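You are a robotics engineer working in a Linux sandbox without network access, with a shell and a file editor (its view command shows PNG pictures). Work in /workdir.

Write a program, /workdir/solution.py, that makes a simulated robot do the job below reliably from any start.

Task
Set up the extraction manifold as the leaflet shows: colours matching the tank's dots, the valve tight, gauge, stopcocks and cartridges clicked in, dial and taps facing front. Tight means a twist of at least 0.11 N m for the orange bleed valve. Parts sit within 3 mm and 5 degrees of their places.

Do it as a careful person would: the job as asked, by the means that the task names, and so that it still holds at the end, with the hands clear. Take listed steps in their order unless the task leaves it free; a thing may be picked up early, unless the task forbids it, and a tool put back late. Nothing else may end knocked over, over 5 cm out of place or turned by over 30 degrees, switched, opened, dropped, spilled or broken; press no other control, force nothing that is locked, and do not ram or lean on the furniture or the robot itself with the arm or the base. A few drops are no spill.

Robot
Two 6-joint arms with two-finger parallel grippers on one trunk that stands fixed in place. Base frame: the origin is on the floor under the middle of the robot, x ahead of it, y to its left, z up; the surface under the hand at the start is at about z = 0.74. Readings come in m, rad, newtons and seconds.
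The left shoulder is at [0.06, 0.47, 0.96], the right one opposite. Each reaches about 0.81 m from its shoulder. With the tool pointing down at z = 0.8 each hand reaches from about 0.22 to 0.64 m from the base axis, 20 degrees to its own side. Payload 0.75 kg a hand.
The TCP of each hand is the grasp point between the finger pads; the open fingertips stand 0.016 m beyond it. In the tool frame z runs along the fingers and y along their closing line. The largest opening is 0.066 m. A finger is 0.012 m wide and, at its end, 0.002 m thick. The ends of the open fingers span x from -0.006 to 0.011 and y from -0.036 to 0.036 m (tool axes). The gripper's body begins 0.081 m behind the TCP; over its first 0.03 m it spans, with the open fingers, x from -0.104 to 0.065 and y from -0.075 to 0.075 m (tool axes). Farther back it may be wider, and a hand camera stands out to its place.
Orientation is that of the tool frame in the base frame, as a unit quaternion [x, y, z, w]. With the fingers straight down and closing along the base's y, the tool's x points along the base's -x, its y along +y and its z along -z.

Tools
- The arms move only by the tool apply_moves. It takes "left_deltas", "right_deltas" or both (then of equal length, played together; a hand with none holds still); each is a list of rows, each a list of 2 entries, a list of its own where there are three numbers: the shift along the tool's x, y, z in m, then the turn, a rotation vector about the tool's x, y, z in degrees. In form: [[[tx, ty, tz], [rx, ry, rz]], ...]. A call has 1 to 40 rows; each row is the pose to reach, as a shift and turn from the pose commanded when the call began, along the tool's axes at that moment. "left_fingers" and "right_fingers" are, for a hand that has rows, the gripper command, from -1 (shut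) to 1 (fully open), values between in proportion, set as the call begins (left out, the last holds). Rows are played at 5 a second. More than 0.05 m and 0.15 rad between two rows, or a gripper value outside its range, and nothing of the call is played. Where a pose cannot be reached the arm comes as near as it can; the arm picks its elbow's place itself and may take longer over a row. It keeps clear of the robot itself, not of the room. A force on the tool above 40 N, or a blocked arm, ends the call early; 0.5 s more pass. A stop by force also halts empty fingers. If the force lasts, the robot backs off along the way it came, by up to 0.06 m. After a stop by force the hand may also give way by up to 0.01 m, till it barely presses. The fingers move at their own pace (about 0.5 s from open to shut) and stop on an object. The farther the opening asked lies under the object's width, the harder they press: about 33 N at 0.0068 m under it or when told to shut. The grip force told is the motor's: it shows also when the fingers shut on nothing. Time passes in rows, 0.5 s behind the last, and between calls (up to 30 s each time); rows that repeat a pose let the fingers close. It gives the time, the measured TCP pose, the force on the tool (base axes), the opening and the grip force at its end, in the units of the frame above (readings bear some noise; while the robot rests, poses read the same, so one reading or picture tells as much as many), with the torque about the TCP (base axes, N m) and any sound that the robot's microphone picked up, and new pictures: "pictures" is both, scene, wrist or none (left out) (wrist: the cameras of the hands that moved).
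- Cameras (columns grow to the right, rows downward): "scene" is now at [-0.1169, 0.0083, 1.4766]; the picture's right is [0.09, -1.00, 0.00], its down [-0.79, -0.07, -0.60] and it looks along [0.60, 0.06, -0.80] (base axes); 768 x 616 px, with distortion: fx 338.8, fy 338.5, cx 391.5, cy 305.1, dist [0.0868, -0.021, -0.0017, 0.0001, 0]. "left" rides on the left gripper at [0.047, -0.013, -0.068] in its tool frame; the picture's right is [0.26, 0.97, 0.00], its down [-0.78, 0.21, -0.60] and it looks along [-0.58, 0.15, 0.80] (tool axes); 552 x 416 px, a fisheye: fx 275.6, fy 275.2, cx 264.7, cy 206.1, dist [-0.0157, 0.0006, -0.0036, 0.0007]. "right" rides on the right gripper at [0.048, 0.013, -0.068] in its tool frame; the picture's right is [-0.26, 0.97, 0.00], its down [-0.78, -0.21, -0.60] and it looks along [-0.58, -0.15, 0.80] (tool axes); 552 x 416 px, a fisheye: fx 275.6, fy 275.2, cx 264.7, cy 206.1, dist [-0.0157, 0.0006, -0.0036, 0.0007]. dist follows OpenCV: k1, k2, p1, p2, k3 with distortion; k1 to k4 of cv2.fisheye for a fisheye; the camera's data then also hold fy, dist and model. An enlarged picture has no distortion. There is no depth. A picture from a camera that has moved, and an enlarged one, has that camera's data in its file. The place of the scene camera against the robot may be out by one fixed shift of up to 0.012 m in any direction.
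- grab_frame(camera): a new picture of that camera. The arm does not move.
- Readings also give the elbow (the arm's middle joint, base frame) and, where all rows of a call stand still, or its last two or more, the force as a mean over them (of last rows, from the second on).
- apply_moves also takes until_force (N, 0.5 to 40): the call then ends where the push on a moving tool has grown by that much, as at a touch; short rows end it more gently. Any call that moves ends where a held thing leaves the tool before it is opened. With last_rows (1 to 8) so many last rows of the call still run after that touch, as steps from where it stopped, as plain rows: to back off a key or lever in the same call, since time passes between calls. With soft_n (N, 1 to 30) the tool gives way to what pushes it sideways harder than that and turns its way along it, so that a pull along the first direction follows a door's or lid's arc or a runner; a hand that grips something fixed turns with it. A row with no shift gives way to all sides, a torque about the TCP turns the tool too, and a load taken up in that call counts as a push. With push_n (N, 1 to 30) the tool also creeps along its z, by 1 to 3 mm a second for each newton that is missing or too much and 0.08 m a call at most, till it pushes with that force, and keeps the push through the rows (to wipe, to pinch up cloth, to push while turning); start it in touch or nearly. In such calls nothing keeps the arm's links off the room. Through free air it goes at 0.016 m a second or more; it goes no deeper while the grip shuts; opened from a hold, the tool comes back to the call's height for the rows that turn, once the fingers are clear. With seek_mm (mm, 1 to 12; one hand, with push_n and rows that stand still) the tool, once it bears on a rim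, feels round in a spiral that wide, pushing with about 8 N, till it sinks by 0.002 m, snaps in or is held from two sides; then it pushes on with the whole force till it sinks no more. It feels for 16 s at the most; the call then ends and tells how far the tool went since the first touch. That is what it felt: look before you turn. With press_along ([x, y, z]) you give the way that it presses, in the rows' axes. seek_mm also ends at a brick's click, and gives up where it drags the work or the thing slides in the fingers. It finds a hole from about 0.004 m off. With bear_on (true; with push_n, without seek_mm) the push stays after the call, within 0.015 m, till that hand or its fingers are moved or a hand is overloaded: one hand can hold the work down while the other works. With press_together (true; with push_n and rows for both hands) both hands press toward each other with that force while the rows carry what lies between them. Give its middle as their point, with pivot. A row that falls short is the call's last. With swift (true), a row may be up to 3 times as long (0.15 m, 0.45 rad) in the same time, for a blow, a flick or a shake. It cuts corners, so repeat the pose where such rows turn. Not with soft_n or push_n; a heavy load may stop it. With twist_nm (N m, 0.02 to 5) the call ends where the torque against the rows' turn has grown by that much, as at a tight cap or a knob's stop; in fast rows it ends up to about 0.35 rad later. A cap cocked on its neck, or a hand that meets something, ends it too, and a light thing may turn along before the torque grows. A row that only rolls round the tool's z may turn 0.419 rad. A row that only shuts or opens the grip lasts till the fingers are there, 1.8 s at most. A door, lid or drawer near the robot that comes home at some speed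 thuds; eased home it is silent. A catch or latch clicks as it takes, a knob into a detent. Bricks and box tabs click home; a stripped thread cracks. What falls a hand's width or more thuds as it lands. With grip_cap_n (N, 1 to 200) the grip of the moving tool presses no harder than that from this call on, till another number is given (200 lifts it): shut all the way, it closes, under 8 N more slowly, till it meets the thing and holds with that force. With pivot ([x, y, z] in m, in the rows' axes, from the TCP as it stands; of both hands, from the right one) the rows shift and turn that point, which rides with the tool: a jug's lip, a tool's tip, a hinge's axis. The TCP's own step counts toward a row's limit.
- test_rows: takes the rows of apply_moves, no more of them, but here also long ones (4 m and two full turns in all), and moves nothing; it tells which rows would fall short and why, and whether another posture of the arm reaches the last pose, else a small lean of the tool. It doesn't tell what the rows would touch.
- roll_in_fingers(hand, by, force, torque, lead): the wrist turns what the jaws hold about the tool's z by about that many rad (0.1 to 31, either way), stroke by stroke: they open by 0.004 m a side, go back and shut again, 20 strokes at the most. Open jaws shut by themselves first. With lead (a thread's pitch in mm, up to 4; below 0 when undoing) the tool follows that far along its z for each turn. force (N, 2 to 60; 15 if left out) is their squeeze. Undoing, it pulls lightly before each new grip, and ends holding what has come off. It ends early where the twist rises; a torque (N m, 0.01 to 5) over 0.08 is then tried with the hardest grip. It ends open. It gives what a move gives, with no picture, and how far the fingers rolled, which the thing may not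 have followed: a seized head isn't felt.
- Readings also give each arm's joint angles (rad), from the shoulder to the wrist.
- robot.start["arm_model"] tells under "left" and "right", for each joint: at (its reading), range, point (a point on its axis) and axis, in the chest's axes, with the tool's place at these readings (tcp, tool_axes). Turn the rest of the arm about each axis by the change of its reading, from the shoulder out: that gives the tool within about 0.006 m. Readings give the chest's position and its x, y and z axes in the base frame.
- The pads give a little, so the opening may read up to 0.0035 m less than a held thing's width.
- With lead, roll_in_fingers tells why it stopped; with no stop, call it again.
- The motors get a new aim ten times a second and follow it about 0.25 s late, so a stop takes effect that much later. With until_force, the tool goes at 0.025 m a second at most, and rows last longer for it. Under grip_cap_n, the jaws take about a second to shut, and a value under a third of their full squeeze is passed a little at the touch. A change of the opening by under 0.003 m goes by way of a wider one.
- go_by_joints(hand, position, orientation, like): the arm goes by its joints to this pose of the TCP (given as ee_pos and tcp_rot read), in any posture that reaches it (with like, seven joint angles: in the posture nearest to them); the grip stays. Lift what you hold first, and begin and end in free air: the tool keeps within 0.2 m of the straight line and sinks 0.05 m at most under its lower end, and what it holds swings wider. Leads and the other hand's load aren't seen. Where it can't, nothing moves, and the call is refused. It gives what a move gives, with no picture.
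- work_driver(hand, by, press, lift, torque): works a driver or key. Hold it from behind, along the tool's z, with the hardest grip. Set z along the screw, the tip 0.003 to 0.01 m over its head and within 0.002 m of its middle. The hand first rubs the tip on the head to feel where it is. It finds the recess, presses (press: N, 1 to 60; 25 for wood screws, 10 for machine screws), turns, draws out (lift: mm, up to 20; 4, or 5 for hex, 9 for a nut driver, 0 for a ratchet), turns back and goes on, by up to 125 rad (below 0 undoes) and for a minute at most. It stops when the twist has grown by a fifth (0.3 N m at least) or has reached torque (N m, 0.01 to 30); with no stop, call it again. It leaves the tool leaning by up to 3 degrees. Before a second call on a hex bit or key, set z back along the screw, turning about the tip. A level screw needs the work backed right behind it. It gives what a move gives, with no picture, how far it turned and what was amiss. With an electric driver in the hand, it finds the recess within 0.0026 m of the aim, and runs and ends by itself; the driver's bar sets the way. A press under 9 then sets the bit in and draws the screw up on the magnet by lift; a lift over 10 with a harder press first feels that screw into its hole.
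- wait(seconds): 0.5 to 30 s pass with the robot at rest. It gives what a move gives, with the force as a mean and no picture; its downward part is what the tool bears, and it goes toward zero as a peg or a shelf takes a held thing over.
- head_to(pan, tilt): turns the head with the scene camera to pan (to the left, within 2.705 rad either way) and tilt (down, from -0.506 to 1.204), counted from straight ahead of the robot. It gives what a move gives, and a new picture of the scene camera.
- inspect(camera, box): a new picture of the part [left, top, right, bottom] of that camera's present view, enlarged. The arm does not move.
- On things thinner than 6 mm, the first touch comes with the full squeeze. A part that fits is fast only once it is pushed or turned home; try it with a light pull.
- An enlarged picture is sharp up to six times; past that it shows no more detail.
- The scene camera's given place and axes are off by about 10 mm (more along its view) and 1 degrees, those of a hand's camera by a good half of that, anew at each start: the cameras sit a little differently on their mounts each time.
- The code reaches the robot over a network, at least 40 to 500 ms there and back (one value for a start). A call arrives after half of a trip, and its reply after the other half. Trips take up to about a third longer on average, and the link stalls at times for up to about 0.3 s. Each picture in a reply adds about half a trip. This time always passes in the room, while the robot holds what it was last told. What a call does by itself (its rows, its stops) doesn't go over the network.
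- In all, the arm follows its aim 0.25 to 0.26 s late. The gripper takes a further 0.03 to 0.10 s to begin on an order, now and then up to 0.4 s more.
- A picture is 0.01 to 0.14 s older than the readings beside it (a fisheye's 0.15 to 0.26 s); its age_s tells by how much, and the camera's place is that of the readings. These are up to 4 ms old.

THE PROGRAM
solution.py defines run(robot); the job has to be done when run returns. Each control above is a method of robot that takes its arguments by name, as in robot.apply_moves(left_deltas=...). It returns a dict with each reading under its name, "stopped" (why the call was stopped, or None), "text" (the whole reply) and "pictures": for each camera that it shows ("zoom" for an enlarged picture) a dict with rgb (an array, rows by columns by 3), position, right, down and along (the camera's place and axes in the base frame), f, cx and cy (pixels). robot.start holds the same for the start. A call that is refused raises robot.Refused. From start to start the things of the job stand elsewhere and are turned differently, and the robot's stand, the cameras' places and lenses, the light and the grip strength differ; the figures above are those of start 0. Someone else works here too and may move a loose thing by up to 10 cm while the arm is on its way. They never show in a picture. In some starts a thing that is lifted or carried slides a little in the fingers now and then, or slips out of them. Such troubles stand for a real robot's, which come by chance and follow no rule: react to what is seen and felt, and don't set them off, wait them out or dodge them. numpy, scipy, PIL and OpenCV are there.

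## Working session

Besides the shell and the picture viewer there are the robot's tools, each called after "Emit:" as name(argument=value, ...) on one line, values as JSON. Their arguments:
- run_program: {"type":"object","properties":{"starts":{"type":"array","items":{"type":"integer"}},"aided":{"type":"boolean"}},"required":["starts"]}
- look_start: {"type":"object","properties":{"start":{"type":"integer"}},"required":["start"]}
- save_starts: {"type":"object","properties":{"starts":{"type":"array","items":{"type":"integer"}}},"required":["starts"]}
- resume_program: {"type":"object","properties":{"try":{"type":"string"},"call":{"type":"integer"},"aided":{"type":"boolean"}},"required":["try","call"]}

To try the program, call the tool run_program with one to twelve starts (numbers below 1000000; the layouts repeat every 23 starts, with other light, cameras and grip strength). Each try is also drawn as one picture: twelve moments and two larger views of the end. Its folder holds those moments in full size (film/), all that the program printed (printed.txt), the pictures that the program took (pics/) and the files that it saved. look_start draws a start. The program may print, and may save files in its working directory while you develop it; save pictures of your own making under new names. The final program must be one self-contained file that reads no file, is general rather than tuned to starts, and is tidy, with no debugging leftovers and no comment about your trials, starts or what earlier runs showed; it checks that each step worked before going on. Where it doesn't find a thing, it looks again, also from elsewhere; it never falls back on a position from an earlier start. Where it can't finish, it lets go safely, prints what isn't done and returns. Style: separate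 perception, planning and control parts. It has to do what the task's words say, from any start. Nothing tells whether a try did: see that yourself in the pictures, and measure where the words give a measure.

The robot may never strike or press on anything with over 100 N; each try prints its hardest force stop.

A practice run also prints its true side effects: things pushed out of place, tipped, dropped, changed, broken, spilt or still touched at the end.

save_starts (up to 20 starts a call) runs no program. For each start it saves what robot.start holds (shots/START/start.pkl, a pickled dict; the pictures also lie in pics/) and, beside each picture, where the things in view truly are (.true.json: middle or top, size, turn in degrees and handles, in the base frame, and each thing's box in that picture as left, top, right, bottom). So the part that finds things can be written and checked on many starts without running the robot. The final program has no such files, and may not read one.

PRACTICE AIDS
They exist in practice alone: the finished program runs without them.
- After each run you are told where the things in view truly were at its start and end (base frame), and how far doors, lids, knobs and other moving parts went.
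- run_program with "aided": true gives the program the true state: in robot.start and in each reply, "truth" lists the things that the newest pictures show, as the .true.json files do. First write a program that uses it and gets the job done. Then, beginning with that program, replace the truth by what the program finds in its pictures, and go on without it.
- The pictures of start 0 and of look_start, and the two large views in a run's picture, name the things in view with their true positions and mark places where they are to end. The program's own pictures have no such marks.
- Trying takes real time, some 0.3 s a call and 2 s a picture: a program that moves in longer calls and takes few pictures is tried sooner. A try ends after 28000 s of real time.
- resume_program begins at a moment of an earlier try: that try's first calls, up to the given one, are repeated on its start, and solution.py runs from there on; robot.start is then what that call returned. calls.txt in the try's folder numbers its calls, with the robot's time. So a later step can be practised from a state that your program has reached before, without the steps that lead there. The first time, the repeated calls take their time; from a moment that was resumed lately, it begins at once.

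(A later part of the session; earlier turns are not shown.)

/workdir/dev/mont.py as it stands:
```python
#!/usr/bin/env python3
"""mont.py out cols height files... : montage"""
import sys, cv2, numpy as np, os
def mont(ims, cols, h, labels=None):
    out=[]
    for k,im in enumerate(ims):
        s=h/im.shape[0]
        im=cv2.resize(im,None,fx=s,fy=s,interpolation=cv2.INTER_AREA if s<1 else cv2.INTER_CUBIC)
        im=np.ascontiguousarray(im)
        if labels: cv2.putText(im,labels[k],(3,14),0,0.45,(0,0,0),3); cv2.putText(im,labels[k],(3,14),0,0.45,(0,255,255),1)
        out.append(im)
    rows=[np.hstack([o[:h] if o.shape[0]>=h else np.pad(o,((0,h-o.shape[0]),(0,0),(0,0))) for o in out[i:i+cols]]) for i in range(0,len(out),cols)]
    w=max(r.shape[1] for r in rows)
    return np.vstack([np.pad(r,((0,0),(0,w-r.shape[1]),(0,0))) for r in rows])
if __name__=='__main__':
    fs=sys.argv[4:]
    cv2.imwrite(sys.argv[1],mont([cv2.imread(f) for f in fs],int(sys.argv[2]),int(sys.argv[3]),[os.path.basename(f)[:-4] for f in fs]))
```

```bash
cd /workdir; cat dev/src/d_fit.py; cat dev/lib.py
```

```text
# ======================================================================================
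# Perception: fitting shapes to pictures
# ======================================================================================


def ramp(value, low, high):
    return np.clip((value - low) / (high - low), 0, 1)


def paint_scores(rgb):
    """How much each pixel (0 to 1) looks like each paint; the paint is the last index."""
    hsv = cv2.cvtColor(np.ascontiguousarray(rgb, np.float32), cv2.COLOR_RGB2HSV)
    hue, sat, val = hsv[..., 0], hsv[..., 1], hsv[..., 2]

    def hue_near(middle, sure, possible):
        return ramp(np.abs((hue - middle + 180) % 360 - 180), possible, sure)

    lit = ramp(val, 0.10, 0.18)
    out = np.empty(hue.shape + (15,), np.float32)
    out[..., UNKNOWN] = out[..., HOLE] = out[..., CLEAR] = 1
    out[..., RED] = hue_near(356, 11, 19) * ramp(sat, 0.3, 0.5) * lit
    out[..., ORANGE] = hue_near(21, 8, 15) * ramp(sat, 0.35, 0.55) * lit
    out[..., YELLOW] = hue_near(46, 9, 16) * ramp(sat, 0.3, 0.5) * lit
    out[..., BRASS] = hue_near(42, 13, 22) * ramp(sat, 0.3, 0.5) * ramp(val, 0.06, 0.14)
    out[..., GREEN] = hue_near(135, 20, 33) * ramp(sat, 0.25, 0.45) * lit
    out[..., BLUE] = hue_near(223, 10, 18) * ramp(sat, 0.48, 0.64) * lit
    out[..., WHITE] = ramp(sat, 0.32, 0.2) * ramp(val, 0.35, 0.6)
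    out[..., BLACK] = out[..., ROBOT] = ramp(val, 0.42, 0.24) * ramp(sat * val, 0.14, 0.07)
    out[..., GREY] = ramp(sat, 0.32, 0.2) * ramp(val, 0.68, 0.55) * ramp(val, 0.08, 0.16)
    out[..., MINT] = hue_near(140, 40, 65) * ramp(sat, 0.02, 0.07) * ramp(sat, 0.4, 0.28) * ramp(val, 0.35, 0.5)
    out[..., TABLE] = hue_near(209, 14, 25) * ramp(sat, 0.12, 0.22) * ramp(sat, 0.68, 0.55)
    return out


class Frame:
    """A pose that rides on a parent. A thing is a frame with a shape."""

    def __init__(self, local=None, parent=None, shape=None):
        self.local = np.eye(4) if local is None else local.copy()
        self.parent, self.shape = parent, shape

    @property
    def world(self):
        return self.local if self.parent is None else self.parent.world @ self.local

    def rides_on(self, other):
        return self is other or (self.parent is not None and self.parent.rides_on(other))

    def move_to(self, parent):
        """Ride on another parent from now on, without moving."""
        self.local = self.world if parent is None else inv(parent.world) @ self.world
        self.parent = parent


class View:
    """An enlarged picture (these have no distortion) and the frame of the camera that took it."""

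    def __init__(self, picture, camera):
        self.image = picture['rgb'].astype(np.float32) / 255
        self.f, self.centre = picture['f'], np.array([picture['cx'], picture['cy']]) - 0.5
        self.size = np.array(self.image.shape[1::-1])
        self.camera = camera
        self._blurred, self._scores = {}, {}

    def project(self, points):
        p = apply(inv(self.camera.world), points)
        return self.centre + self.f * p[..., :2] / np.maximum(p[..., 2:], 1e-6)

    def rays(self, pixels):
        p = (np.asarray(pixels, float) - self.centre) / self.f
        return unit(np.concatenate([p, np.ones(p.shape[:-1] + (1,))], -1)) @ self.camera.world[:3, :3].T

    def at_height(self, pixels, z):
        eye, rays = self.camera.world[:3, 3], self.rays(pixels)
        return eye + rays * (z - eye[2]) / rays[..., 2:]

    def holds(self, pixels, margin=0):
        return ((pixels >= margin) & (pixels <= self.size - 1 - margin)).all(-1)

    def colours(self, pixels, blur):
        blur = round(blur * 2) / 2
        if blur not in self._blurred:
            self._blurred[blur] = cv2.GaussianBlur(self.image, (0, 0), max(blur, 0.6))
        if pixels is None:
            return self._blurred[blur]
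        return cv2.remap(self._blurred[blur], pixels.astype(np.float32), None, cv2.INTER_LINEAR,
                         borderMode=cv2.BORDER_REPLICATE)

    def paints_within(self, radius):
        """Coarse maps of where each paint is near, followed by maps of where something else is near."""
        cell = max(1, round(radius / 2))
        fine = max(1, min(cell, 2))
        if fine not in self._scores:
            self._scores[fine] = paint_scores(cv2.resize(self.colours(None, 0.6), None, fx=1 / fine, fy=1 / fine,
                                                         interpolation=cv2.INTER_AREA))
        scores = np.dstack([self._scores[fine], 1 - self._scores[fine]])
        scores = cv2.dilate(scores, np.ones((math.ceil(cell / fine),) * 2, np.uint8))
        scores = cv2.resize(scores, None, fx=fine / cell, fy=fine / cell, interpolation=cv2.INTER_NEAREST_EXACT)
        scores = cv2.GaussianBlur(cv2.dilate(scores, np.ones((3, 3), np.uint8)), (3, 3), 0)
        return cell, np.pad(scores, ((1, 1), (1, 1), (0, 0)), constant_values=0.2)

    def cast(self, things, pixels):
        """Distance, paint and index of the thing that each pixel should show."""
        eye, rays = self.camera.world[:3, 3], self.rays(pixels)
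        depth, paint, owner = np.full(len(rays), np.inf), np.full(len(rays), UNKNOWN), np.full(len(rays), -1)
        for k, thing in enumerate(things):
            T = inv(thing.world)
            own_eye, own_rays = apply(T, eye), rays @ T[:3, :3].T
            way = thing.shape.middle - own_eye
            near = np.flatnonzero(way @ way - np.maximum(own_rays @ way, 0) ** 2 < thing.shape.reach ** 2)
            if len(near):
                t, p = thing.shape.cast(own_eye, own_rays[near])
                front = t < depth[near]
                near = near[front]
                depth[near], paint[near], owner[near] = t[front], p[front], k
        return depth, paint, owner


class Edges:
    """The edge points of some things that a view should show, with the paints at their two sides."""

    def __init__(self, view, targets, things, spacing=9):
        self.view, self.targets = view, targets
        C = view.camera.world
        eye = C[:3, 3]
        found = []
        for k, thing in enumerate(targets):
            T = thing.world
            own, along = thing.shape.outline(apply(inv(T), eye), spacing / view.f)
            found.append(np.column_stack([own, apply(T, own), along @ T[:3, :3].T, np.full(len(own), k)]))
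        found = np.vstack(found)
        index = np.flatnonzero(((found[:, 3:6] - eye) @ C[:3, 2] > 0.02) & view.holds(view.project(found[:, 3:6]), 4))
        own, points, along, owner = np.hsplit(found[index], [3, 6, 9])
        pixels = view.project(points)
        normals = unit(view.project(points + along * 1e-5) - pixels)[:, ::-1] * [1, -1]
        distance = np.linalg.norm(points - eye, axis=1)
        gap = np.clip(0.35 * MM * view.f / distance, 1.5, 4)[:, None]
        depth, paint, _ = view.cast(things, np.vstack([pixels, pixels + gap * normals, pixels - gap * normals]))
        depth, paint = depth.reshape(3, -1), paint.reshape(3, -1)
        clear = (depth[0] > distance - 0.4 * MM) & (depth[1:].min(0) > distance - 2 * MM - 6 * gap[:, 0] * distance / view.f)
        keep = clear & (paint[1] != paint[2]) & ~((paint[1:] == HOLE) | (paint[1:] == UNKNOWN) | (paint[1:] == CLEAR)).all(0)
        self.index, self.own, self.owner = index[keep], own[keep], owner[keep, 0].astype(int)
        self.points, self.pixels, self.normals = points[keep], pixels[keep], normals[keep]
        self.paints, self.scale = paint[1:, keep], view.f / distance[keep]

    def __len__(self):
        return len(self.points)

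    def search(self, reach):
        """Look along the normals, so many pixels far, for the three likeliest edges at each point."""
        step = max(0.7, reach / 14)
        side = max(2, round(2.1 / step))
        n = math.ceil(reach / step) + side
        line = self.pixels[:, None] + self.normals[:, None] * (np.arange(-n, n + 1) * step)[None, :, None]
        across = self.normals[:, None, ::-1] * [1.5, -1.5]
        rgb = sum(self.view.colours(line + s * across, 0.6 * step) for s in (-1, 0, 1)) / 3
        change = np.linalg.norm(rgb[:, 2:] - rgb[:, :-2], axis=2)
        level = rgb[:, 1:-1].max(2)
        scores, rows = paint_scores(rgb), np.arange(len(self))
        first, second = scores[rows, :, self.paints[0]], scores[rows, :, self.paints[1]]
        vague = np.isin(self.paints, (UNKNOWN, HOLE, CLEAR))[..., None]
        first, second = np.where(vague[0], 1 - 0.8 * second, first), np.where(vague[1], 1 - 0.8 * first, second)
        before, here, after = (change[:, side - 1 + k:change.shape[1] - side + 1 + k] for k in (-1, 0, 1))
        worth = (ramp(here / (0.15 + level[:, side - 1:level.shape[1] - side + 1]), 0.02, 0.2)
                 * (0.03 + first[:, 2 * side:]) * (0.15 + second[:, :-2 * side]) ** 1
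                 * (here > before) * (here >= after) * self.view.holds(line[:, side:-side], 2))
        worth = worth * np.sqrt(here / (here.max(1, keepdims=True) + 1e-6))
        best = np.argsort(-worth, axis=1)[:, :3]
        before, here, after, self.worth = (np.take_along_axis(v, best, 1) for v in (before, here, after, worth))
        fine = np.clip(0.5 * (before - after) / np.minimum(before - 2 * here + after, -1e-9), -0.5, 0.5)
        self.offsets = (best - (n - side) + fine) * step

    def likeness(self, places, radius):
        """For each set of places of the points: how many find their two paints within the radius."""
        cell, maps = self.view.paints_within(radius)
        vague = np.isin(self.paints, (UNKNOWN, HOLE, CLEAR))
        wanted = np.where(vague, self.paints[::-1] + 15, self.paints)
        found = 1
        for side, sign in enumerate((1, -1)):
            at = ((places + sign * 0.8 * radius * self.normals + 0.5) / cell + 1).astype(np.int32)
            found = found * maps[np.clip(at[..., 1], 0, maps.shape[0] - 1), np.clip(at[..., 0], 0, maps.shape[1] - 1), wanted[side]]
        return found.sum(-1)

    def slopes(self, frames, way=None):
        """How far each point moves along its normal (or another way in the picture) for a step of each frame."""
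        C = self.view.camera.world
        p = apply(inv(C), self.points)
        way = self.normals if way is None else np.broadcast_to(way, self.normals.shape)
        pull = np.column_stack([way, -(way * p[:, :2]).sum(1) / p[:, 2]])
        pull = (pull * self.view.f / p[:, 2:]) @ C[:3, :3].T
        columns = []
        for frame in frames:
            T = frame.world
            sign = np.array([t.rides_on(frame) for t in self.targets], float)[self.owner] - self.view.camera.rides_on(frame)
            own = pull @ T[:3, :3]
            columns.append(sign[:, None] * np.hstack([own, np.cross(apply(inv(T), self.points), own)]))
        return np.hstack(columns)


class Fit:
    """Moves some frames until the shapes' edges lie on the edges in the pictures.

    sightings: (view, things to trace, all things that may hide them).
    beliefs: for each frame to be moved, the covariance of its present pose, in its own axes.
    """

    ALIKE = 5.0

    def __init__(self, sightings, beliefs):
        self.sightings, self.frames = sightings, list(beliefs)
        self.means = [f.local.copy() for f in self.frames]
        self.prior = np.zeros((6 * len(beliefs),) * 2)
        for k, cov in enumerate(beliefs.values()):
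            self.prior[6 * k:6 * k + 6, 6 * k:6 * k + 6] = np.linalg.inv(cov)
        self.info, self.edges = self.prior, []

    def run(self, reaches):
        """One round for each reach: how far, in metres, an edge may lie from where it is expected."""
        for reach in reaches:
            self.edges = [e for e in (Edges(*s) for s in self.sightings) if len(e)]
            if self.edges:
                self._round(reach)
        return self

    def hunt(self, tries=1200):
        """A rough search through all that the beliefs allow, for when the edges may be far off."""
        edges = [e for e in (Edges(*s, spacing=16) for s in self.sightings) if len(e) > 3]
        if not edges:
            return self
        rng = np.random.default_rng(0)
        root = np.linalg.cholesky(np.linalg.inv(self.prior))
        slopes = [np.stack([e.slopes(self.frames, way) for way in np.eye(2)], 1) @ root for e in edges]
        ranges = [math.sqrt(np.median((s ** 2).sum((1, 2)))) for s in slopes]
        count = sum(map(len, edges))
        best, width = np.zeros((1, len(root))), 1.0
        while True:
            draws = np.vstack([best, best[rng.integers(len(best), size=tries)] + width * rng.normal(size=(tries, len(root)))])
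            score = -0.003 * count * (draws ** 2).sum(1)
            for e, s, r in zip(edges, slopes, ranges):
                places = e.pixels + (draws @ s.reshape(-1, len(root)).T).reshape(len(draws), -1, 2)
                score = score + e.likeness(places, max(3.0, 0.3 * width * r))
            best = draws[np.argsort(-score)[:12]]
            if width * max(ranges) < 12:
                break
            width, tries = width * 0.55, 500
        for frame, step in zip(self.frames, (root @ best[0]).reshape(-1, 6)):
            frame.local = nudged(frame.local, step)
        return self

    def _round(self, reach):
        spans = []
        for e in self.edges:
            pixels = float(np.clip(reach * np.median(e.scale), 3.5, 70))
            e.search(pixels)
            spans.append(np.full(len(e), pixels))
        J = np.vstack([e.slopes(self.frames) for e in self.edges])
        offsets, worth, scale = (np.concatenate([getattr(e, n) for e in self.edges]) for n in ('offsets', 'worth', 'scale'))
        spans = np.concatenate(spans)
        noise = np.hypot(np.maximum(0.45, spans / 20), 0.1 * MM * scale)
        drift = np.concatenate([step_between(m, f.local) for m, f in zip(self.means, self.frames)])
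        step = np.zeros(len(drift))
        for share in (0.6, 0.4, 0.25, 0.15, 0.1, 0.05, 0, 0):
            width = np.hypot(share * spans, 1.5 * noise)
            near = worth * np.exp(-0.5 * ((offsets - (J @ step)[:, None]) / width[:, None]) ** 2)
            total = near.sum(1)
            weight = total / (total + 0.12) / (self.ALIKE * (noise ** 2 + (0.2 * share * spans) ** 2))
            aim = (near * offsets).sum(1) / (total + 1e-12)
            self.info = self.prior + J.T @ (J * weight[:, None])
            step = np.linalg.solve(self.info, J.T @ (weight * aim) - self.prior @ drift)
        for k, frame in enumerate(self.frames):
            frame.local = nudged(frame.local, step[6 * k:6 * k + 6])
        cuts = np.cumsum([len(e) for e in self.edges])[:-1]
        for e, t, a, w in zip(self.edges, np.split(total, cuts), np.split(aim, cuts), np.split(weight, cuts)):
            e.matched, e.aim, e.weight = t > 0.12, a, w

    def covariance(self, frame):
        k = 6 * self.frames.index(frame)
        return np.linalg.inv(self.info)[k:k + 6, k:k + 6]

    def support(self, things, view=None):
        """The share of the things' expected edge points that were found, and how many these are."""
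        found = [e.matched[np.isin(e.owner, [k for k, t in enumerate(e.targets) if t in things])]
                 for e in self.edges if view in (None, e.view)]
        found = np.concatenate(found) if found else np.zeros(0)
        return float(found.sum() / max(len(found), 1)), int(found.sum())


def spread(shift, turn):
    """A pose's covariance from the deviations of its shift (mm) and its turn (degrees), each one number or three."""
    return np.diag(np.r_[np.broadcast_to(shift, 3) * MM, np.broadcast_to(turn, 3) * DEG] ** 2)

import glob,os,sys,pickle,time,json
_src=''.join(open(f).read() for f in sorted(glob.glob('/workdir/dev/src/*.py')))
open('/tmp/_lib_all.py','w').write(_src)
exec(compile(_src,'/tmp/_lib_all.py','exec'))
sys.path.insert(0,'/workdir/dev')
from mont import mont
np.set_printoptions(suppress=True,linewidth=170,precision=4)
def campose(p): return pose(p['position'],Rotation.from_matrix(np.array([p['right'],p['down'],p['along']]).T).as_matrix())
def rpose(r,s): return pose(r[s+'_ee_pos'],Rotation.from_quat(r[s+'_tcp_rot']).as_matrix())
def d6(v): return np.r_[v[:3]/MM,v[3:]/DEG].round(2)
def draw(view,targets,things,fit=None,s=1,spacing=5):
    im=np.ascontiguousarray((view.image[:,:,::-1]*255).astype(np.uint8))
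    if s!=1: im=cv2.resize(im,None,fx=s,fy=s,interpolation=cv2.INTER_CUBIC)
    e=None
    if fit is not None:
        for x in fit.edges:
            if x.view is view: e=x
    if e is None: e=Edges(view,targets,things,spacing); ok=np.ones(len(e),bool)
    else: ok=e.matched
    px=e.pixels
    if len(e): 
        for k,t in enumerate(e.targets):
            m=e.owner==k; px[m]=view.project(apply(t.world,e.own[m]))
    for p,o in zip(px,ok):
        cv2.circle(im,tuple((((p+0.5)*s-0.5)*16).round().astype(int)),18,(255,0,255) if o else (255,255,0),-1,cv2.LINE_AA,4)
    return im
```

```bash
cd /workdir; cat dev/explore.py dev/models.py dev/P.json dev/mont.py dev/showlog.py dev/ba.py; cat solution.py
```

```text
import sys, pickle, time
sys.path.insert(0,'/workdir/dev/src')
from a_geom import *
CAM={'left':pose([0.047,-0.013,-0.068],np.array([[0.26,0.97,0],[-0.78,0.21,-0.6],[-0.58,0.15,0.8]]).T),
     'right':pose([0.048,0.013,-0.068],np.array([[-0.26,0.97,0],[-0.78,-0.21,-0.6],[-0.58,-0.15,0.8]]).T)}
def rpose(r,s): return pose(r[s+'_ee_pos'],Rotation.from_quat(r[s+'_tcp_rot']).as_matrix())
def toolR(heading,tilt,roll=0):
    return rot_z(heading)@rot_y(-tilt)@np.diag([-1.,1,-1])@rot_z(roll)
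class X:
    def __init__(s,robot):
        s.robot=robot; s.r=robot.start
        st=pickle.load(open('/workdir/shots/0/start.pkl','rb'))
        s.ch={k:Chain(st['arm_model'][k],np.array([0,0,0.96])) for k in ('left','right')}
        s.cmd={k:rpose(s.r,k) for k in s.ch}
        s.log=[]
    def gbj(s,h,T):
        s.r=s.robot.go_by_joints(hand=h,position=list(T[:3,3]),orientation=list(Rotation.from_matrix(T[:3,:3]).as_quat())); s.cmd[h]=T.copy(); return s.r
    def move(s,h,T,hold=1,step=0.03,joint=True,**kw):
        ch=s.ch[h]; qa=ch.inverse(s.cmd[h]); qb=ch.inverse(T)
        d=step_between(s.cmd[h],T); n=int(max(1,math.ceil(norm(d[:3])/step),math.ceil(norm(d[3:])/0.12)))
        if joint and qa is not None and qb is not None:
            while True:
                P=[ch.forward(qa+(qb-qa)*i/n) for i in range(n+1)]
                st=np.array([step_between(a,b) for a,b in zip(P,P[1:])])
                if np.linalg.norm(st[:,:3],axis=1).max()<=step*1.2 and np.linalg.norm(st[:,3:],axis=1).max()<0.14: break
                n+=1
            P=P[1:]
        else: P=[nudged(s.cmd[h],d*i/n) for i in range(1,n+1)]
        P=P+[T]*hold
        while P:
            part,P=P[:20],P[20:]
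            rows=[[list(d[:3]),list(d[3:]/DEG)] for d in (step_between(s.cmd[h],p) for p in part)]
            s.r=s.robot.apply_moves(**{h+'_deltas':rows},**kw); s.cmd[h]=part[-1].copy()
            if s.r['stopped']: print('STOP',s.r['stopped']); break
        return s.r
    def zoom(s,cam,pt,rad,tag=''):
        """rad in m around pt"""
        if cam=='scene':
            p=s.scene; C=pose(p['position'],np.array([p['right'],p['down'],p['along']]).T)
        else: C=rpose(s.r,cam)@CAM[cam]
        c=apply(inv(C),pt); 
        if cam=='scene':
            u,v=p['cx']+p['f']*c[0]/c[2],p['cy']+p['f']*c[1]/c[2]; k=1+p['dist'][0]*((c[0]/c[2])**2+(c[1]/c[2])**2); u=p['cx']+(u-p['cx'])*k; v=p['cy']+(v-p['cy'])*k
            w=p['f']*rad/c[2]; box=[u-w,v-w*0.8,u+w,v+w*0.8]; W,H=768,616
        else:
            th=math.atan2(math.hypot(c[0],c[1]),c[2]); d=unit(c[:2]); u,v=264.7+275.6*th*d[0],206.1+275.6*th*d[1]
            w=275.6*math.atan(rad/norm(c)); box=[u-w,v-w,u+w,v+w]; W,H=552,416
        box=[int(np.clip(b,0,m)) for b,m in zip(box,(W,H,W,H))]
        r=s.robot.inspect(camera=cam,box=box); p=r['pictures']['zoom']
        s.log.append(dict(cam=cam,pic=p,tag=tag,box=box,r={k:v for k,v in s.r.items() if k not in('pictures','text')},cmd={k:v.copy() for k,v in s.cmd.items()}))
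        return p
    def look(s,h,pt,dist,heading,tilt,roll=0,aim=(-0.12,0.0,0.0),**kw):
        """put pt at dist from camera, along a direction a little off the fingers"""
        R=toolR(heading,tilt,roll); C=CAM[h]
        d=unit(np.array([aim[0],aim[1],1.0]))
        T=pose(np.array(pt)-R@(C[:3,3]+d*dist),R)
        if s.ch[h].inverse(T,margin=0.05) is None: print('unreach',h,pt,dist,heading,tilt); return False
        s.move(h,T,hold=2,**kw); return True
    def save(s): pickle.dump(s.log,open('log.pkl','wb'))
P=dict(bx=54,by=180,bz=6,kx=18,ky0=114,ky1=178,kz=40,py=156,pr=9,pz=52,pb=4.5,rx=48,ry=115,rz=111,rw=4,rh=2,dx=48,dz=90,dr=9,d1=40,d2=80,lby=55,lbz0=14,lbz1=26,
 lx=53,ly=118,lz0=4,lz1=12,ldr=13,lpr=6,lpz=19,lpb=3,lkr=11,lkz0=25,lkz1=44,lsr=6,
 ax=41,ay=106,az=3,tx=21,ty=106,tz0=40,tz1=43,hr=9,apr=8,apz=88,wy=100,wx=19,
 s_r=6,s_z0=7,s_z1=31,s_tr=2.5,s_b=3,s_cz=17,s_cr=3.5,s_c0=7.5,s_c1=7.5,s_f=14.5,s_fh=5,s_fw=1.2,
 c_r=7.6,c_b0=45,c_b1=66,c_f0=70,c_f1=72,c_fr=10.5,c_fb=7,c_z0=9,c_tr=2.5,c_wr=7.5,
 t_r=8,t_b0=50,t_b1=68,
 g_r=21,g_z=39,g_f=10,g_k=10,g_dr=18.5,g_sr=4,g_nr=6,g_n0=12,g_n1=18,
 v_r=12.7,v_z0=16,v_z1=29,v_tr=11,v_sr=4,v_nr=7,v_n0=12,
 yx=120,yy=110,h_t=90,h_c=30,h_g=-29,h_s=-89,h_y1=27,h_y2=81,h_r=13,h_b=9,h_z=25,hs_r=7,hs_z=6,hs_b=3.5,hg_r=8,hg_z=11,hg_b=4.5,ylx=-110,ylw=7,yly=45)
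def tank(p):
    s=Shape(); g=type('G',(),p)
    s.box((-g.bx,g.bx),(-g.by,g.by),(0,g.bz),WHITE)
    for k in (-1,1):
        s.box((-g.kx,g.kx),(k*g.ky0,k*g.ky1),(g.bz,g.kz),WHITE)
        s.post(0,k*g.py,(g.kz,g.pz),g.pr,BRASS,g.pb)
        s.box((k*g.rx,k*(g.rx-g.rw)),(-g.ry,g.ry),(g.rz-g.rh,g.rz),MINT)
        s.box((-g.rx,g.rx),(k*g.ry,k*(g.ry-g.rw)),(g.rz-g.rh,g.rz),MINT)
    for c,y in zip((RED,YELLOW,GREEN,BLUE),(g.d2,g.d1,-g.d1,-g.d2)):
        s.rod((-g.dx,y,g.dz),(-g.dx+0.1,y,g.dz),g.dr,c)
    s.box((-44,44),(-110,110),(g.bz,g.bz+4),UNKNOWN,False)
    return s.done()
def lid(p):
    s=Shape(); g=type('G',(),p)
    s.box((-g.lx,g.lx),(-g.ly,g.ly),(g.lz0,g.lz1),WHITE)
    for c,y in zip((RED,YELLOW,GREEN,BLUE),(g.d2,g.d1,-g.d1,-g.d2)):
        s.post(0,y,(g.lz1,g.lz1+0.2),g.ldr,c); s.post(0,y,(g.lz1,g.lpz),g.lpr,WHITE,g.lpb)
    s.post(0,0,(g.lz1,g.lkz0),g.lsr,BLACK); s.post(0,0,(g.lkz0,g.lkz1),g.lkr,BLACK)
    return s.done()
def rack(p):
    s=Shape(); g=type('G',(),p)
    s.box((-g.ax,g.ax),(-g.ay,g.ay),(0,g.az),WHITE)
    s.box((-g.tx,g.tx),(-g.ty,g.ty),(g.tz0,g.tz1),WHITE)
    for y in (g.d2,g.d1,-g.d1,-g.d2): s.post(0,y,(g.tz1,g.tz1+0.05),g.hr,HOLE)
    for k in (-1,1): s.box((-g.wx,g.wx),(k*g.wy,k*(g.wy+3)),(g.az,g.tz0),WHITE,False)
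    s.post(0,0,(g.tz1,g.apz),g.apr,BLACK)
    return s.done()
def stopcock(p,c):
    s=Shape(); g=type('G',(),p)
    s.post(0,0,(0,g.s_z0),g.s_tr,c); s.post(0,0,(g.s_z0,g.s_z1),g.s_r,c,g.s_b)
    s.rod((-g.s_c0,0,g.s_cz),(g.s_c1,0,g.s_cz),g.s_cr,WHITE)
    s.box((-g.s_f,-g.s_c0),(-g.s_fw,g.s_fw),(g.s_cz-g.s_fh,g.s_cz+g.s_fh),WHITE)
    return s.done()
def cartridge(p,c):
    s=Shape(); g=type('G',(),p)
    s.post(0,0,(0,g.c_z0),g.c_tr,WHITE); s.post(0,0,(g.c_z0,g.c_f0),g.c_wr,WHITE); s.post(0,0,(g.c_b0,g.c_b1),g.c_r,c)
    s.post(0,0,(g.c_f0,g.c_f1),g.c_fr,c,g.c_fb)
    return s.done()
def tube(p,c):
    s=Shape(); g=type('G',(),p)
    s.post(0,0,(g.t_b0,g.t_b1),g.t_r,c)
    return s.done()
def gauge(p):
    s=Shape(); g=type('G',(),p)
    s.rod((-g.g_f,0,g.g_z),(g.g_k,0,g.g_z),g.g_r,BLACK); s.rod((-g.g_f-0.05,0,g.g_z),(-g.g_f,0,g.g_z),g.g_dr,WHITE)
    s.post(0,0,(0,g.g_n0),g.g_sr,BRASS); s.post(0,0,(g.g_n0,g.g_n1),g.g_nr,BRASS)
    return s.done()
def valve(p):
    s=Shape(); g=type('G',(),p)
    s.post(0,0,(g.v_z0,g.v_z1),g.v_r,ORANGE); s.post(0,0,(g.v_z1,30),g.v_tr,ORANGE)
    s.post(0,0,(0,g.v_n0),g.v_sr,BRASS); s.post(0,0,(g.v_n0,g.v_z0),g.v_nr,BRASS)
    return s.done()
def tray(p):
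    s=Shape(); g=type('G',(),p)
    s.box((-g.yx,g.yx),(-g.yy,g.yy),(-10,0),GREY)
    s.box((g.ylx-g.ylw,g.ylx+g.ylw),(-g.yly,g.yly),(0,0.2),WHITE)
    for y in (-g.h_y2,-g.h_y1,g.h_y1,g.h_y2):
        s.post(g.h_t,y,(0,g.h_z),g.h_r,GREY,g.h_b); s.post(g.h_c,y,(0,g.h_z),g.h_r,GREY,g.h_b); s.post(g.h_s,y,(0,g.hs_z),g.hs_r,GREY,g.hs_b)
    for y in (-54,54): s.post(g.h_g,y,(0,g.hg_z),g.hg_r,GREY,g.hg_b)
    return s.done()
def mat(p):
    s=Shape(); s.box((-120,120),(-125,125),(-10,0),GREY); return s.done()
def table(p):
    s=Shape(); s.box((300,800),(-600,600),(730,740),TABLE,False); return s.done()
{"bx": 55.51950567057827, "by": 182.6066731545584, "bz": 6.29661060299901, "kx": 18.771648754287394, "ky0": 116.30812426134652, "ky1": 179.8420180734823, "kz": 38.56021179643886, "py": 159.12910801393642, "pr": 8.422918713859003, "pz": 51.158017907515685, "pb": 4.603604740314346, "rx": 50.25425847994472, "ry": 115.72725231504654, "rz": 111.26946471643633, "rw": 5.870750580719171, "rh": 0.0020717354821520066, "dx": 50.96970207278658, "dz": 95.20226254930397, "dr": 8.940293178826504, "d1": 41.34708504162801, "d2": 82.70744800812703, "lby": 55, "lbz0": 14, "lbz1": 26, "lx": 53.02004083407764, "ly": 118.44717501300488, "lz0": 4, "lz1": 13.172857497633677, "ldr": 13.543133691397381, "lpr": 6.0005127157182505, "lpz": 20.37020726570597, "lpb": 2.947417383562207, "lkr": 10.844852809152089, "lkz0": 22.307797615214568, "lkz1": 40.46286459415955, "lsr": 7.839884386490655, "ax": 40.965616774124314, "ay": 107.02651213539536, "az": 0.35126507906074556, "tx": 22.103971396533883, "ty": 106.83642643414598, "tz0": 34.155680847545106, "tz1": 38.053478877048725, "hr": 8.78701552083873, "apr": 7.770396448796619, "apz": 86.09077787270915, "wy": 100, "wx": 19, "s_r": 5.977931893178103, "s_z0": 7, "s_z1":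 31.555388006218966, "s_tr": 2.5, "s_b": 3.1194931453822163, "s_cz": 15.583257437611342, "s_cr": 3.7801937361708813, "s_c0": 7.839786154303871, "s_c1": 6.73199275576409, "s_f": 14.922247365903827, "s_fh": 5.7339473398726675, "s_fw": 1.294809148848616, "c_r": 7.887215961728052, "c_b0": 46.6833663139384, "c_b1": 66.69006711073393, "c_f0": 70.95098776808777, "c_f1": 72.54849745271852, "c_fr": 10.391776706328013, "c_fb": 6.681620725670208, "c_z0": 9, "c_tr": 2.5, "c_wr": 7.8101914369760514, "t_r": 8.018522860433977, "t_b0": 52.51804662221991, "t_b1": 67.03547863464875, "g_r": 21.019272732663204, "g_z": 40.291280156026886, "g_f": 11.023817359037253, "g_k": 7.823652960621665, "g_dr": 18.62478727587627, "g_sr": 4, "g_nr": 6, "g_n0": 12, "g_n1": 18, "v_r": 12.899595206640493, "v_z0": 17.74793854927262, "v_z1": 23.499422480444228, "v_tr": 12.833789726288426, "v_sr": 4, "v_nr": 7, "v_n0": 12, "yx": 116.03126987031811, "yy": 114.88654321512522, "h_t": 89.26728523369144, "h_c": 29.094752944006398, "h_g": -30.43404199400829, "h_s": -87.81448390549285, "h_y1": 27, "h_y2": 81, "h_r": 13, "h_b": 8.18240644895159, "h_z": 28.030215454786354, "hs_r": 7, "hs_z": 8.345074779493507, "hs_b": 3.391249683710725, "hg_r": 8, "hg_z": 15.121987095905299, "hg_b": 8.34161788861513, "ylx": -115.55461451133652, "ylw": 5.618676807537938, "yly": 45.458737899595874}#!/usr/bin/env python3
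"""mont.py out cols height files... : montage"""
import sys, cv2, numpy as np, os
def mont(ims, cols, h, labels=None):
    out=[]
    for k,im in enumerate(ims):
        s=h/im.shape[0]
        im=cv2.resize(im,None,fx=s,fy=s,interpolation=cv2.INTER_AREA if s<1 else cv2.INTER_CUBIC)
        im=np.ascontiguousarray(im)
        if labels: cv2.putText(im,labels[k],(3,14),0,0.45,(0,0,0),3); cv2.putText(im,labels[k],(3,14),0,0.45,(0,255,255),1)
        out.append(im)
    rows=[np.hstack([o[:h] if o.shape[0]>=h else np.pad(o,((0,h-o.shape[0]),(0,0),(0,0))) for o in out[i:i+cols]]) for i in range(0,len(out),cols)]
    w=max(r.shape[1] for r in rows)
    return np.vstack([np.pad(r,((0,0),(0,w-r.shape[1]),(0,0))) for r in rows])
if __name__=='__main__':
    fs=sys.argv[4:]
    cv2.imwrite(sys.argv[1],mont([cv2.imread(f) for f in fs],int(sys.argv[2]),int(sys.argv[3]),[os.path.basename(f)[:-4] for f in fs]))
import sys,pickle,cv2
sys.path.insert(0,'/workdir/dev')
from mont import mont
L=pickle.load(open(sys.argv[1],'rb'))
idx=eval(sys.argv[2]) if len(sys.argv)>2 else range(len(L))
cv2.imwrite('/tmp/m.png',mont([L[i]['pic']['rgb'][:,:,::-1] for i in idx],int(sys.argv[3]),int(sys.argv[4]),[f"{i} {L[i]['cam']} {L[i]['tag']}" for i in idx]))
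exec(open('/workdir/dev/lib.py').read()); exec(open('/workdir/dev/models.py').read())
if os.path.exists('/workdir/dev/P.json'): P.update(json.load(open('/workdir/dev/P.json')))
def mk(fn,T,*a,parent=None):
    f=Frame(T,parent,fn(P,*a)); f.fn=lambda p:fn(p,*a); return f
def ba(sight,beliefs,free,reach,things,psig=3.0,means=None):
    """joint step on frames and shape params"""
    frames=list(beliefs); n=6*len(frames); H=np.zeros((n+len(free),)*2); g=np.zeros(len(H)); allE=[]
    pert={}
    for k,name in enumerate(free):
        q=dict(P); q[name]+=1e-5
        for t in things:
            s=t.fn(q)
            if any(not np.array_equal(getattr(s,a),getattr(t.shape,a)) for a in ('lines','base','top','radius','bore')): pert.setdefault(t,[]).append((k,s))
    for v,tg,th in sight:
        e=Edges(v,tg,th,7)
        if len(e)<5: continue
        px=float(np.clip(reach*np.median(e.scale),3.5,70)); e.search(px)
        J=np.zeros((len(e),len(H))); J[:,:n]=e.slopes(frames)
        eye=v.camera.world[:3,3]; start=0
        for j,t in enumerate(tg):
            T=t.world; oe=apply(inv(T),eye); base=t.shape.outline(oe,7/v.f)[0]; m=e.owner==j
            if m.any():
              for k,s in pert.get(t,[]):
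                o=s.outline(oe,7/v.f)[0]
                if len(o)!=len(base): continue
                J[m,n+k]=((v.project(apply(T,o[e.index[m]-start]))-e.pixels[m])*e.normals[m]).sum(1)/1e-5
            start+=len(base)
        allE.append((e,J,px))
    step=np.zeros(len(H))
    Pr=np.zeros_like(H); dr=np.zeros(len(H))
    for k,f in enumerate(frames):
        Pr[6*k:6*k+6,6*k:6*k+6]=np.linalg.inv(beliefs[f])
        if means and f in means: dr[6*k:6*k+6]=step_between(means[f],f.local)
    Pr[n:,n:]=np.eye(len(free))/psig**2
    for share in (0.5,0.3,0.2,0.1,0.05,0):
        H=Pr.copy(); g=-Pr@dr
        for e,J,px in allE:
            noise=np.hypot(max(0.45,px/20),0.1*MM*e.scale); width=np.hypot(share*px,1.5*noise)
            near=e.worth*np.exp(-0.5*((e.offsets-(J@step)[:,None])/width[:,None])**2); tot=near.sum(1)
            w=tot/(tot+0.12)/(5*(noise**2+(0.2*share*px)**2)); aim=(near*e.offsets).sum(1)/(tot+1e-12)
            H+=J.T@(J*w[:,None]); g+=J.T@(w*aim); e.matched=tot>0.12; e.res=aim-J@step
        step=np.linalg.solve(H,g)
    for k,f in enumerate(frames): f.local=nudged(f.local,step[6*k:6*k+6])
    for k,name in enumerate(free): P[name]+=float(step[n+k])
    for t in things: t.shape=t.fn(P)
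    sd=np.sqrt(np.diag(np.linalg.inv(H)))[n:]
    class F: edges=[e for e,_,_ in allE]
    return F,dict(zip(free,sd))
def showP(sd): print(' '.join(f"{k}={P[k]:.2f}({v:.2f})" for k,v in sd.items()))
import sys; sys.path.insert(0,'/workdir/dev')
from explore import *
def run(robot):
    x=X(robot)
    try: go(x,robot)
    finally: x.save()
def go(x,robot):
    x.scene=robot.start['pictures']['scene']
    x.gbj('left',pose([0.25,0.45,1.05],toolR(0,0.2)))
    h='right'; ch=x.ch[h]
    x.gbj(h,pose([0.42,-0.1,0.97],toolR(0.8,0.5)))
    q0=ch.inverse(x.cmd[h]); rng=np.random.default_rng(0); D=[]
    sc=np.array([.004,.012,.009,.006,.008,.006])
    def go_q(q,hold=0):
        T=ch.forward(q); d=step_between(x.cmd[h],T)
        x.r=robot.apply_moves(right_deltas=[[list(d[:3]),list(d[3:]/DEG)]]*(1+hold)); x.cmd[h]=T
        D.append((q.copy(),{k:v for k,v in x.r.items() if k.startswith('right') or k=='t'}))
    q=q0.copy()
    for sg in (1,-1,1):
        for i in range(14):
            q=q+sg*sc*0.6*np.array([1,1,-1,1,1,1]); go_q(q)
        for i in range(3): go_q(q,4)
    for i in range(30):
        q=q0+0.6*(q-q0)+rng.normal(size=6)*sc*1.5
        while norm(step_between(x.cmd[h],ch.forward(q))[:3])>0.045: q=q0+0.6*(q-q0)+rng.normal(size=6)*sc
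        go_q(q)
        if i%3==0: go_q(q,4)
    pickle.dump(D,open('fric.pkl','wb'))
    for k,(hd,tl,rl,f) in enumerate([(1.57,1.2,0,1),(1.57,0.6,1.57,1),(1.57,0.6,-1.57,-0.5),(1.57,1.2,1.57,-1),(0,0.3,0,0),(0.8,0.5,2.9,0)]):
        T=pose([0.36,-0.03,0.97],toolR(hd,tl,rl))
        x.gbj(h,T); x.move(h,T,hold=3,right_fingers=f)
        x.zoom('scene',apply(T,[-0.02,0,-0.09]),0.19,'hand')
        x.zoom('scene',apply(T,[0,0,-0.025]),0.075,'fingers')
        x.zoom(h,apply(T,[0,0,0]),0.06,'fingers')
        x.zoom(h,[0.483,0.055,0.8],0.2,'tank')
```

View /workdir/start0/pics/000_scene.png

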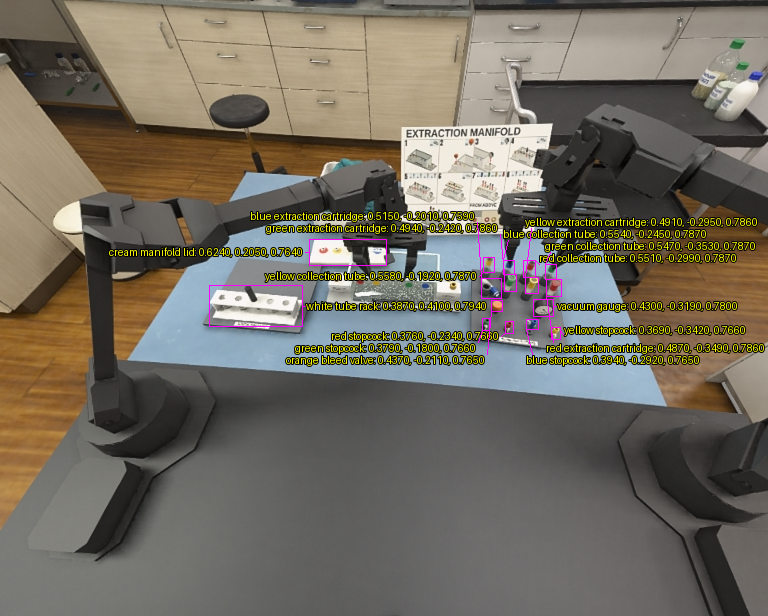

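```bash
cd /workdir; python dev/showlog.py runs/006_start0/log.pkl "[0,1,2,4,5,6,8,9,10,12,13,14,17,18,21,22]" 4 360; cp /tmp/m.png /tmp/m1.png; python dev/showlog.py runs/005_start0/log.pkl "range(0,49,2)" 6 270; python - <<'E'
import pickle
L=pickle.load(open('/workdir/runs/005_start0/log.pkl','rb'))
print([(i,l['cam'],l['tag']) for i,l in enumerate(L)])
E
```

```text
[(0, 'scene', 'tank'), (1, 'scene', 'lid'), (2, 'scene', 'rack'), (3, 'scene', 'tray'), (4, 'left', 'tank'), (5, 'left', 'tank'), (6, 'left', 'tank'), (7, 'left', 'tank'), (8, 'left', 'tank'), (9, 'left', 'tank'), (10, 'left', 'tank'), (11, 'left', 'tank'), (12, 'left', 'tank'), (13, 'left', 'tank'), (14, 'left', 'tank'), (15, 'left', 'tank'), (16, 'left', 'lid'), (17, 'left', 'lid'), (18, 'left', 'lid'), (19, 'left', 'rack'), (20, 'left', 'rack'), (21, 'left', 'rack'), (22, 'right', 'tank'), (23, 'right', 'tank'), (24, 'right', 'tank'), (25, 'right', 'tank'), (26, 'right', 'tank'), (27, 'right', 'tank'), (28, 'right', 'tank'), (29, 'right', 'tank'), (30, 'right', 'tank'), (31, 'right', 'tank'), (32, 'right', 'tank'), (33, 'right', 'tank'), (34, 'right', 'stop'), (35, 'right', 'valve'), (36, 'right', 'gauge'), (37, 'right', 'cart'), (38, 'right', 'tube'), (39, 'right', 'stop'), (40, 'right', 'valve'), (41, 'right', 'gauge'), (42, 'right', 'cart'), (43, 'right', 'tube'), (44, 'right', 'stop'), (45, 'right', 'valve'), (46, 'right', 'gauge'), (47, 'right', 'cart'), (48, 'right', 'tube')]
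```

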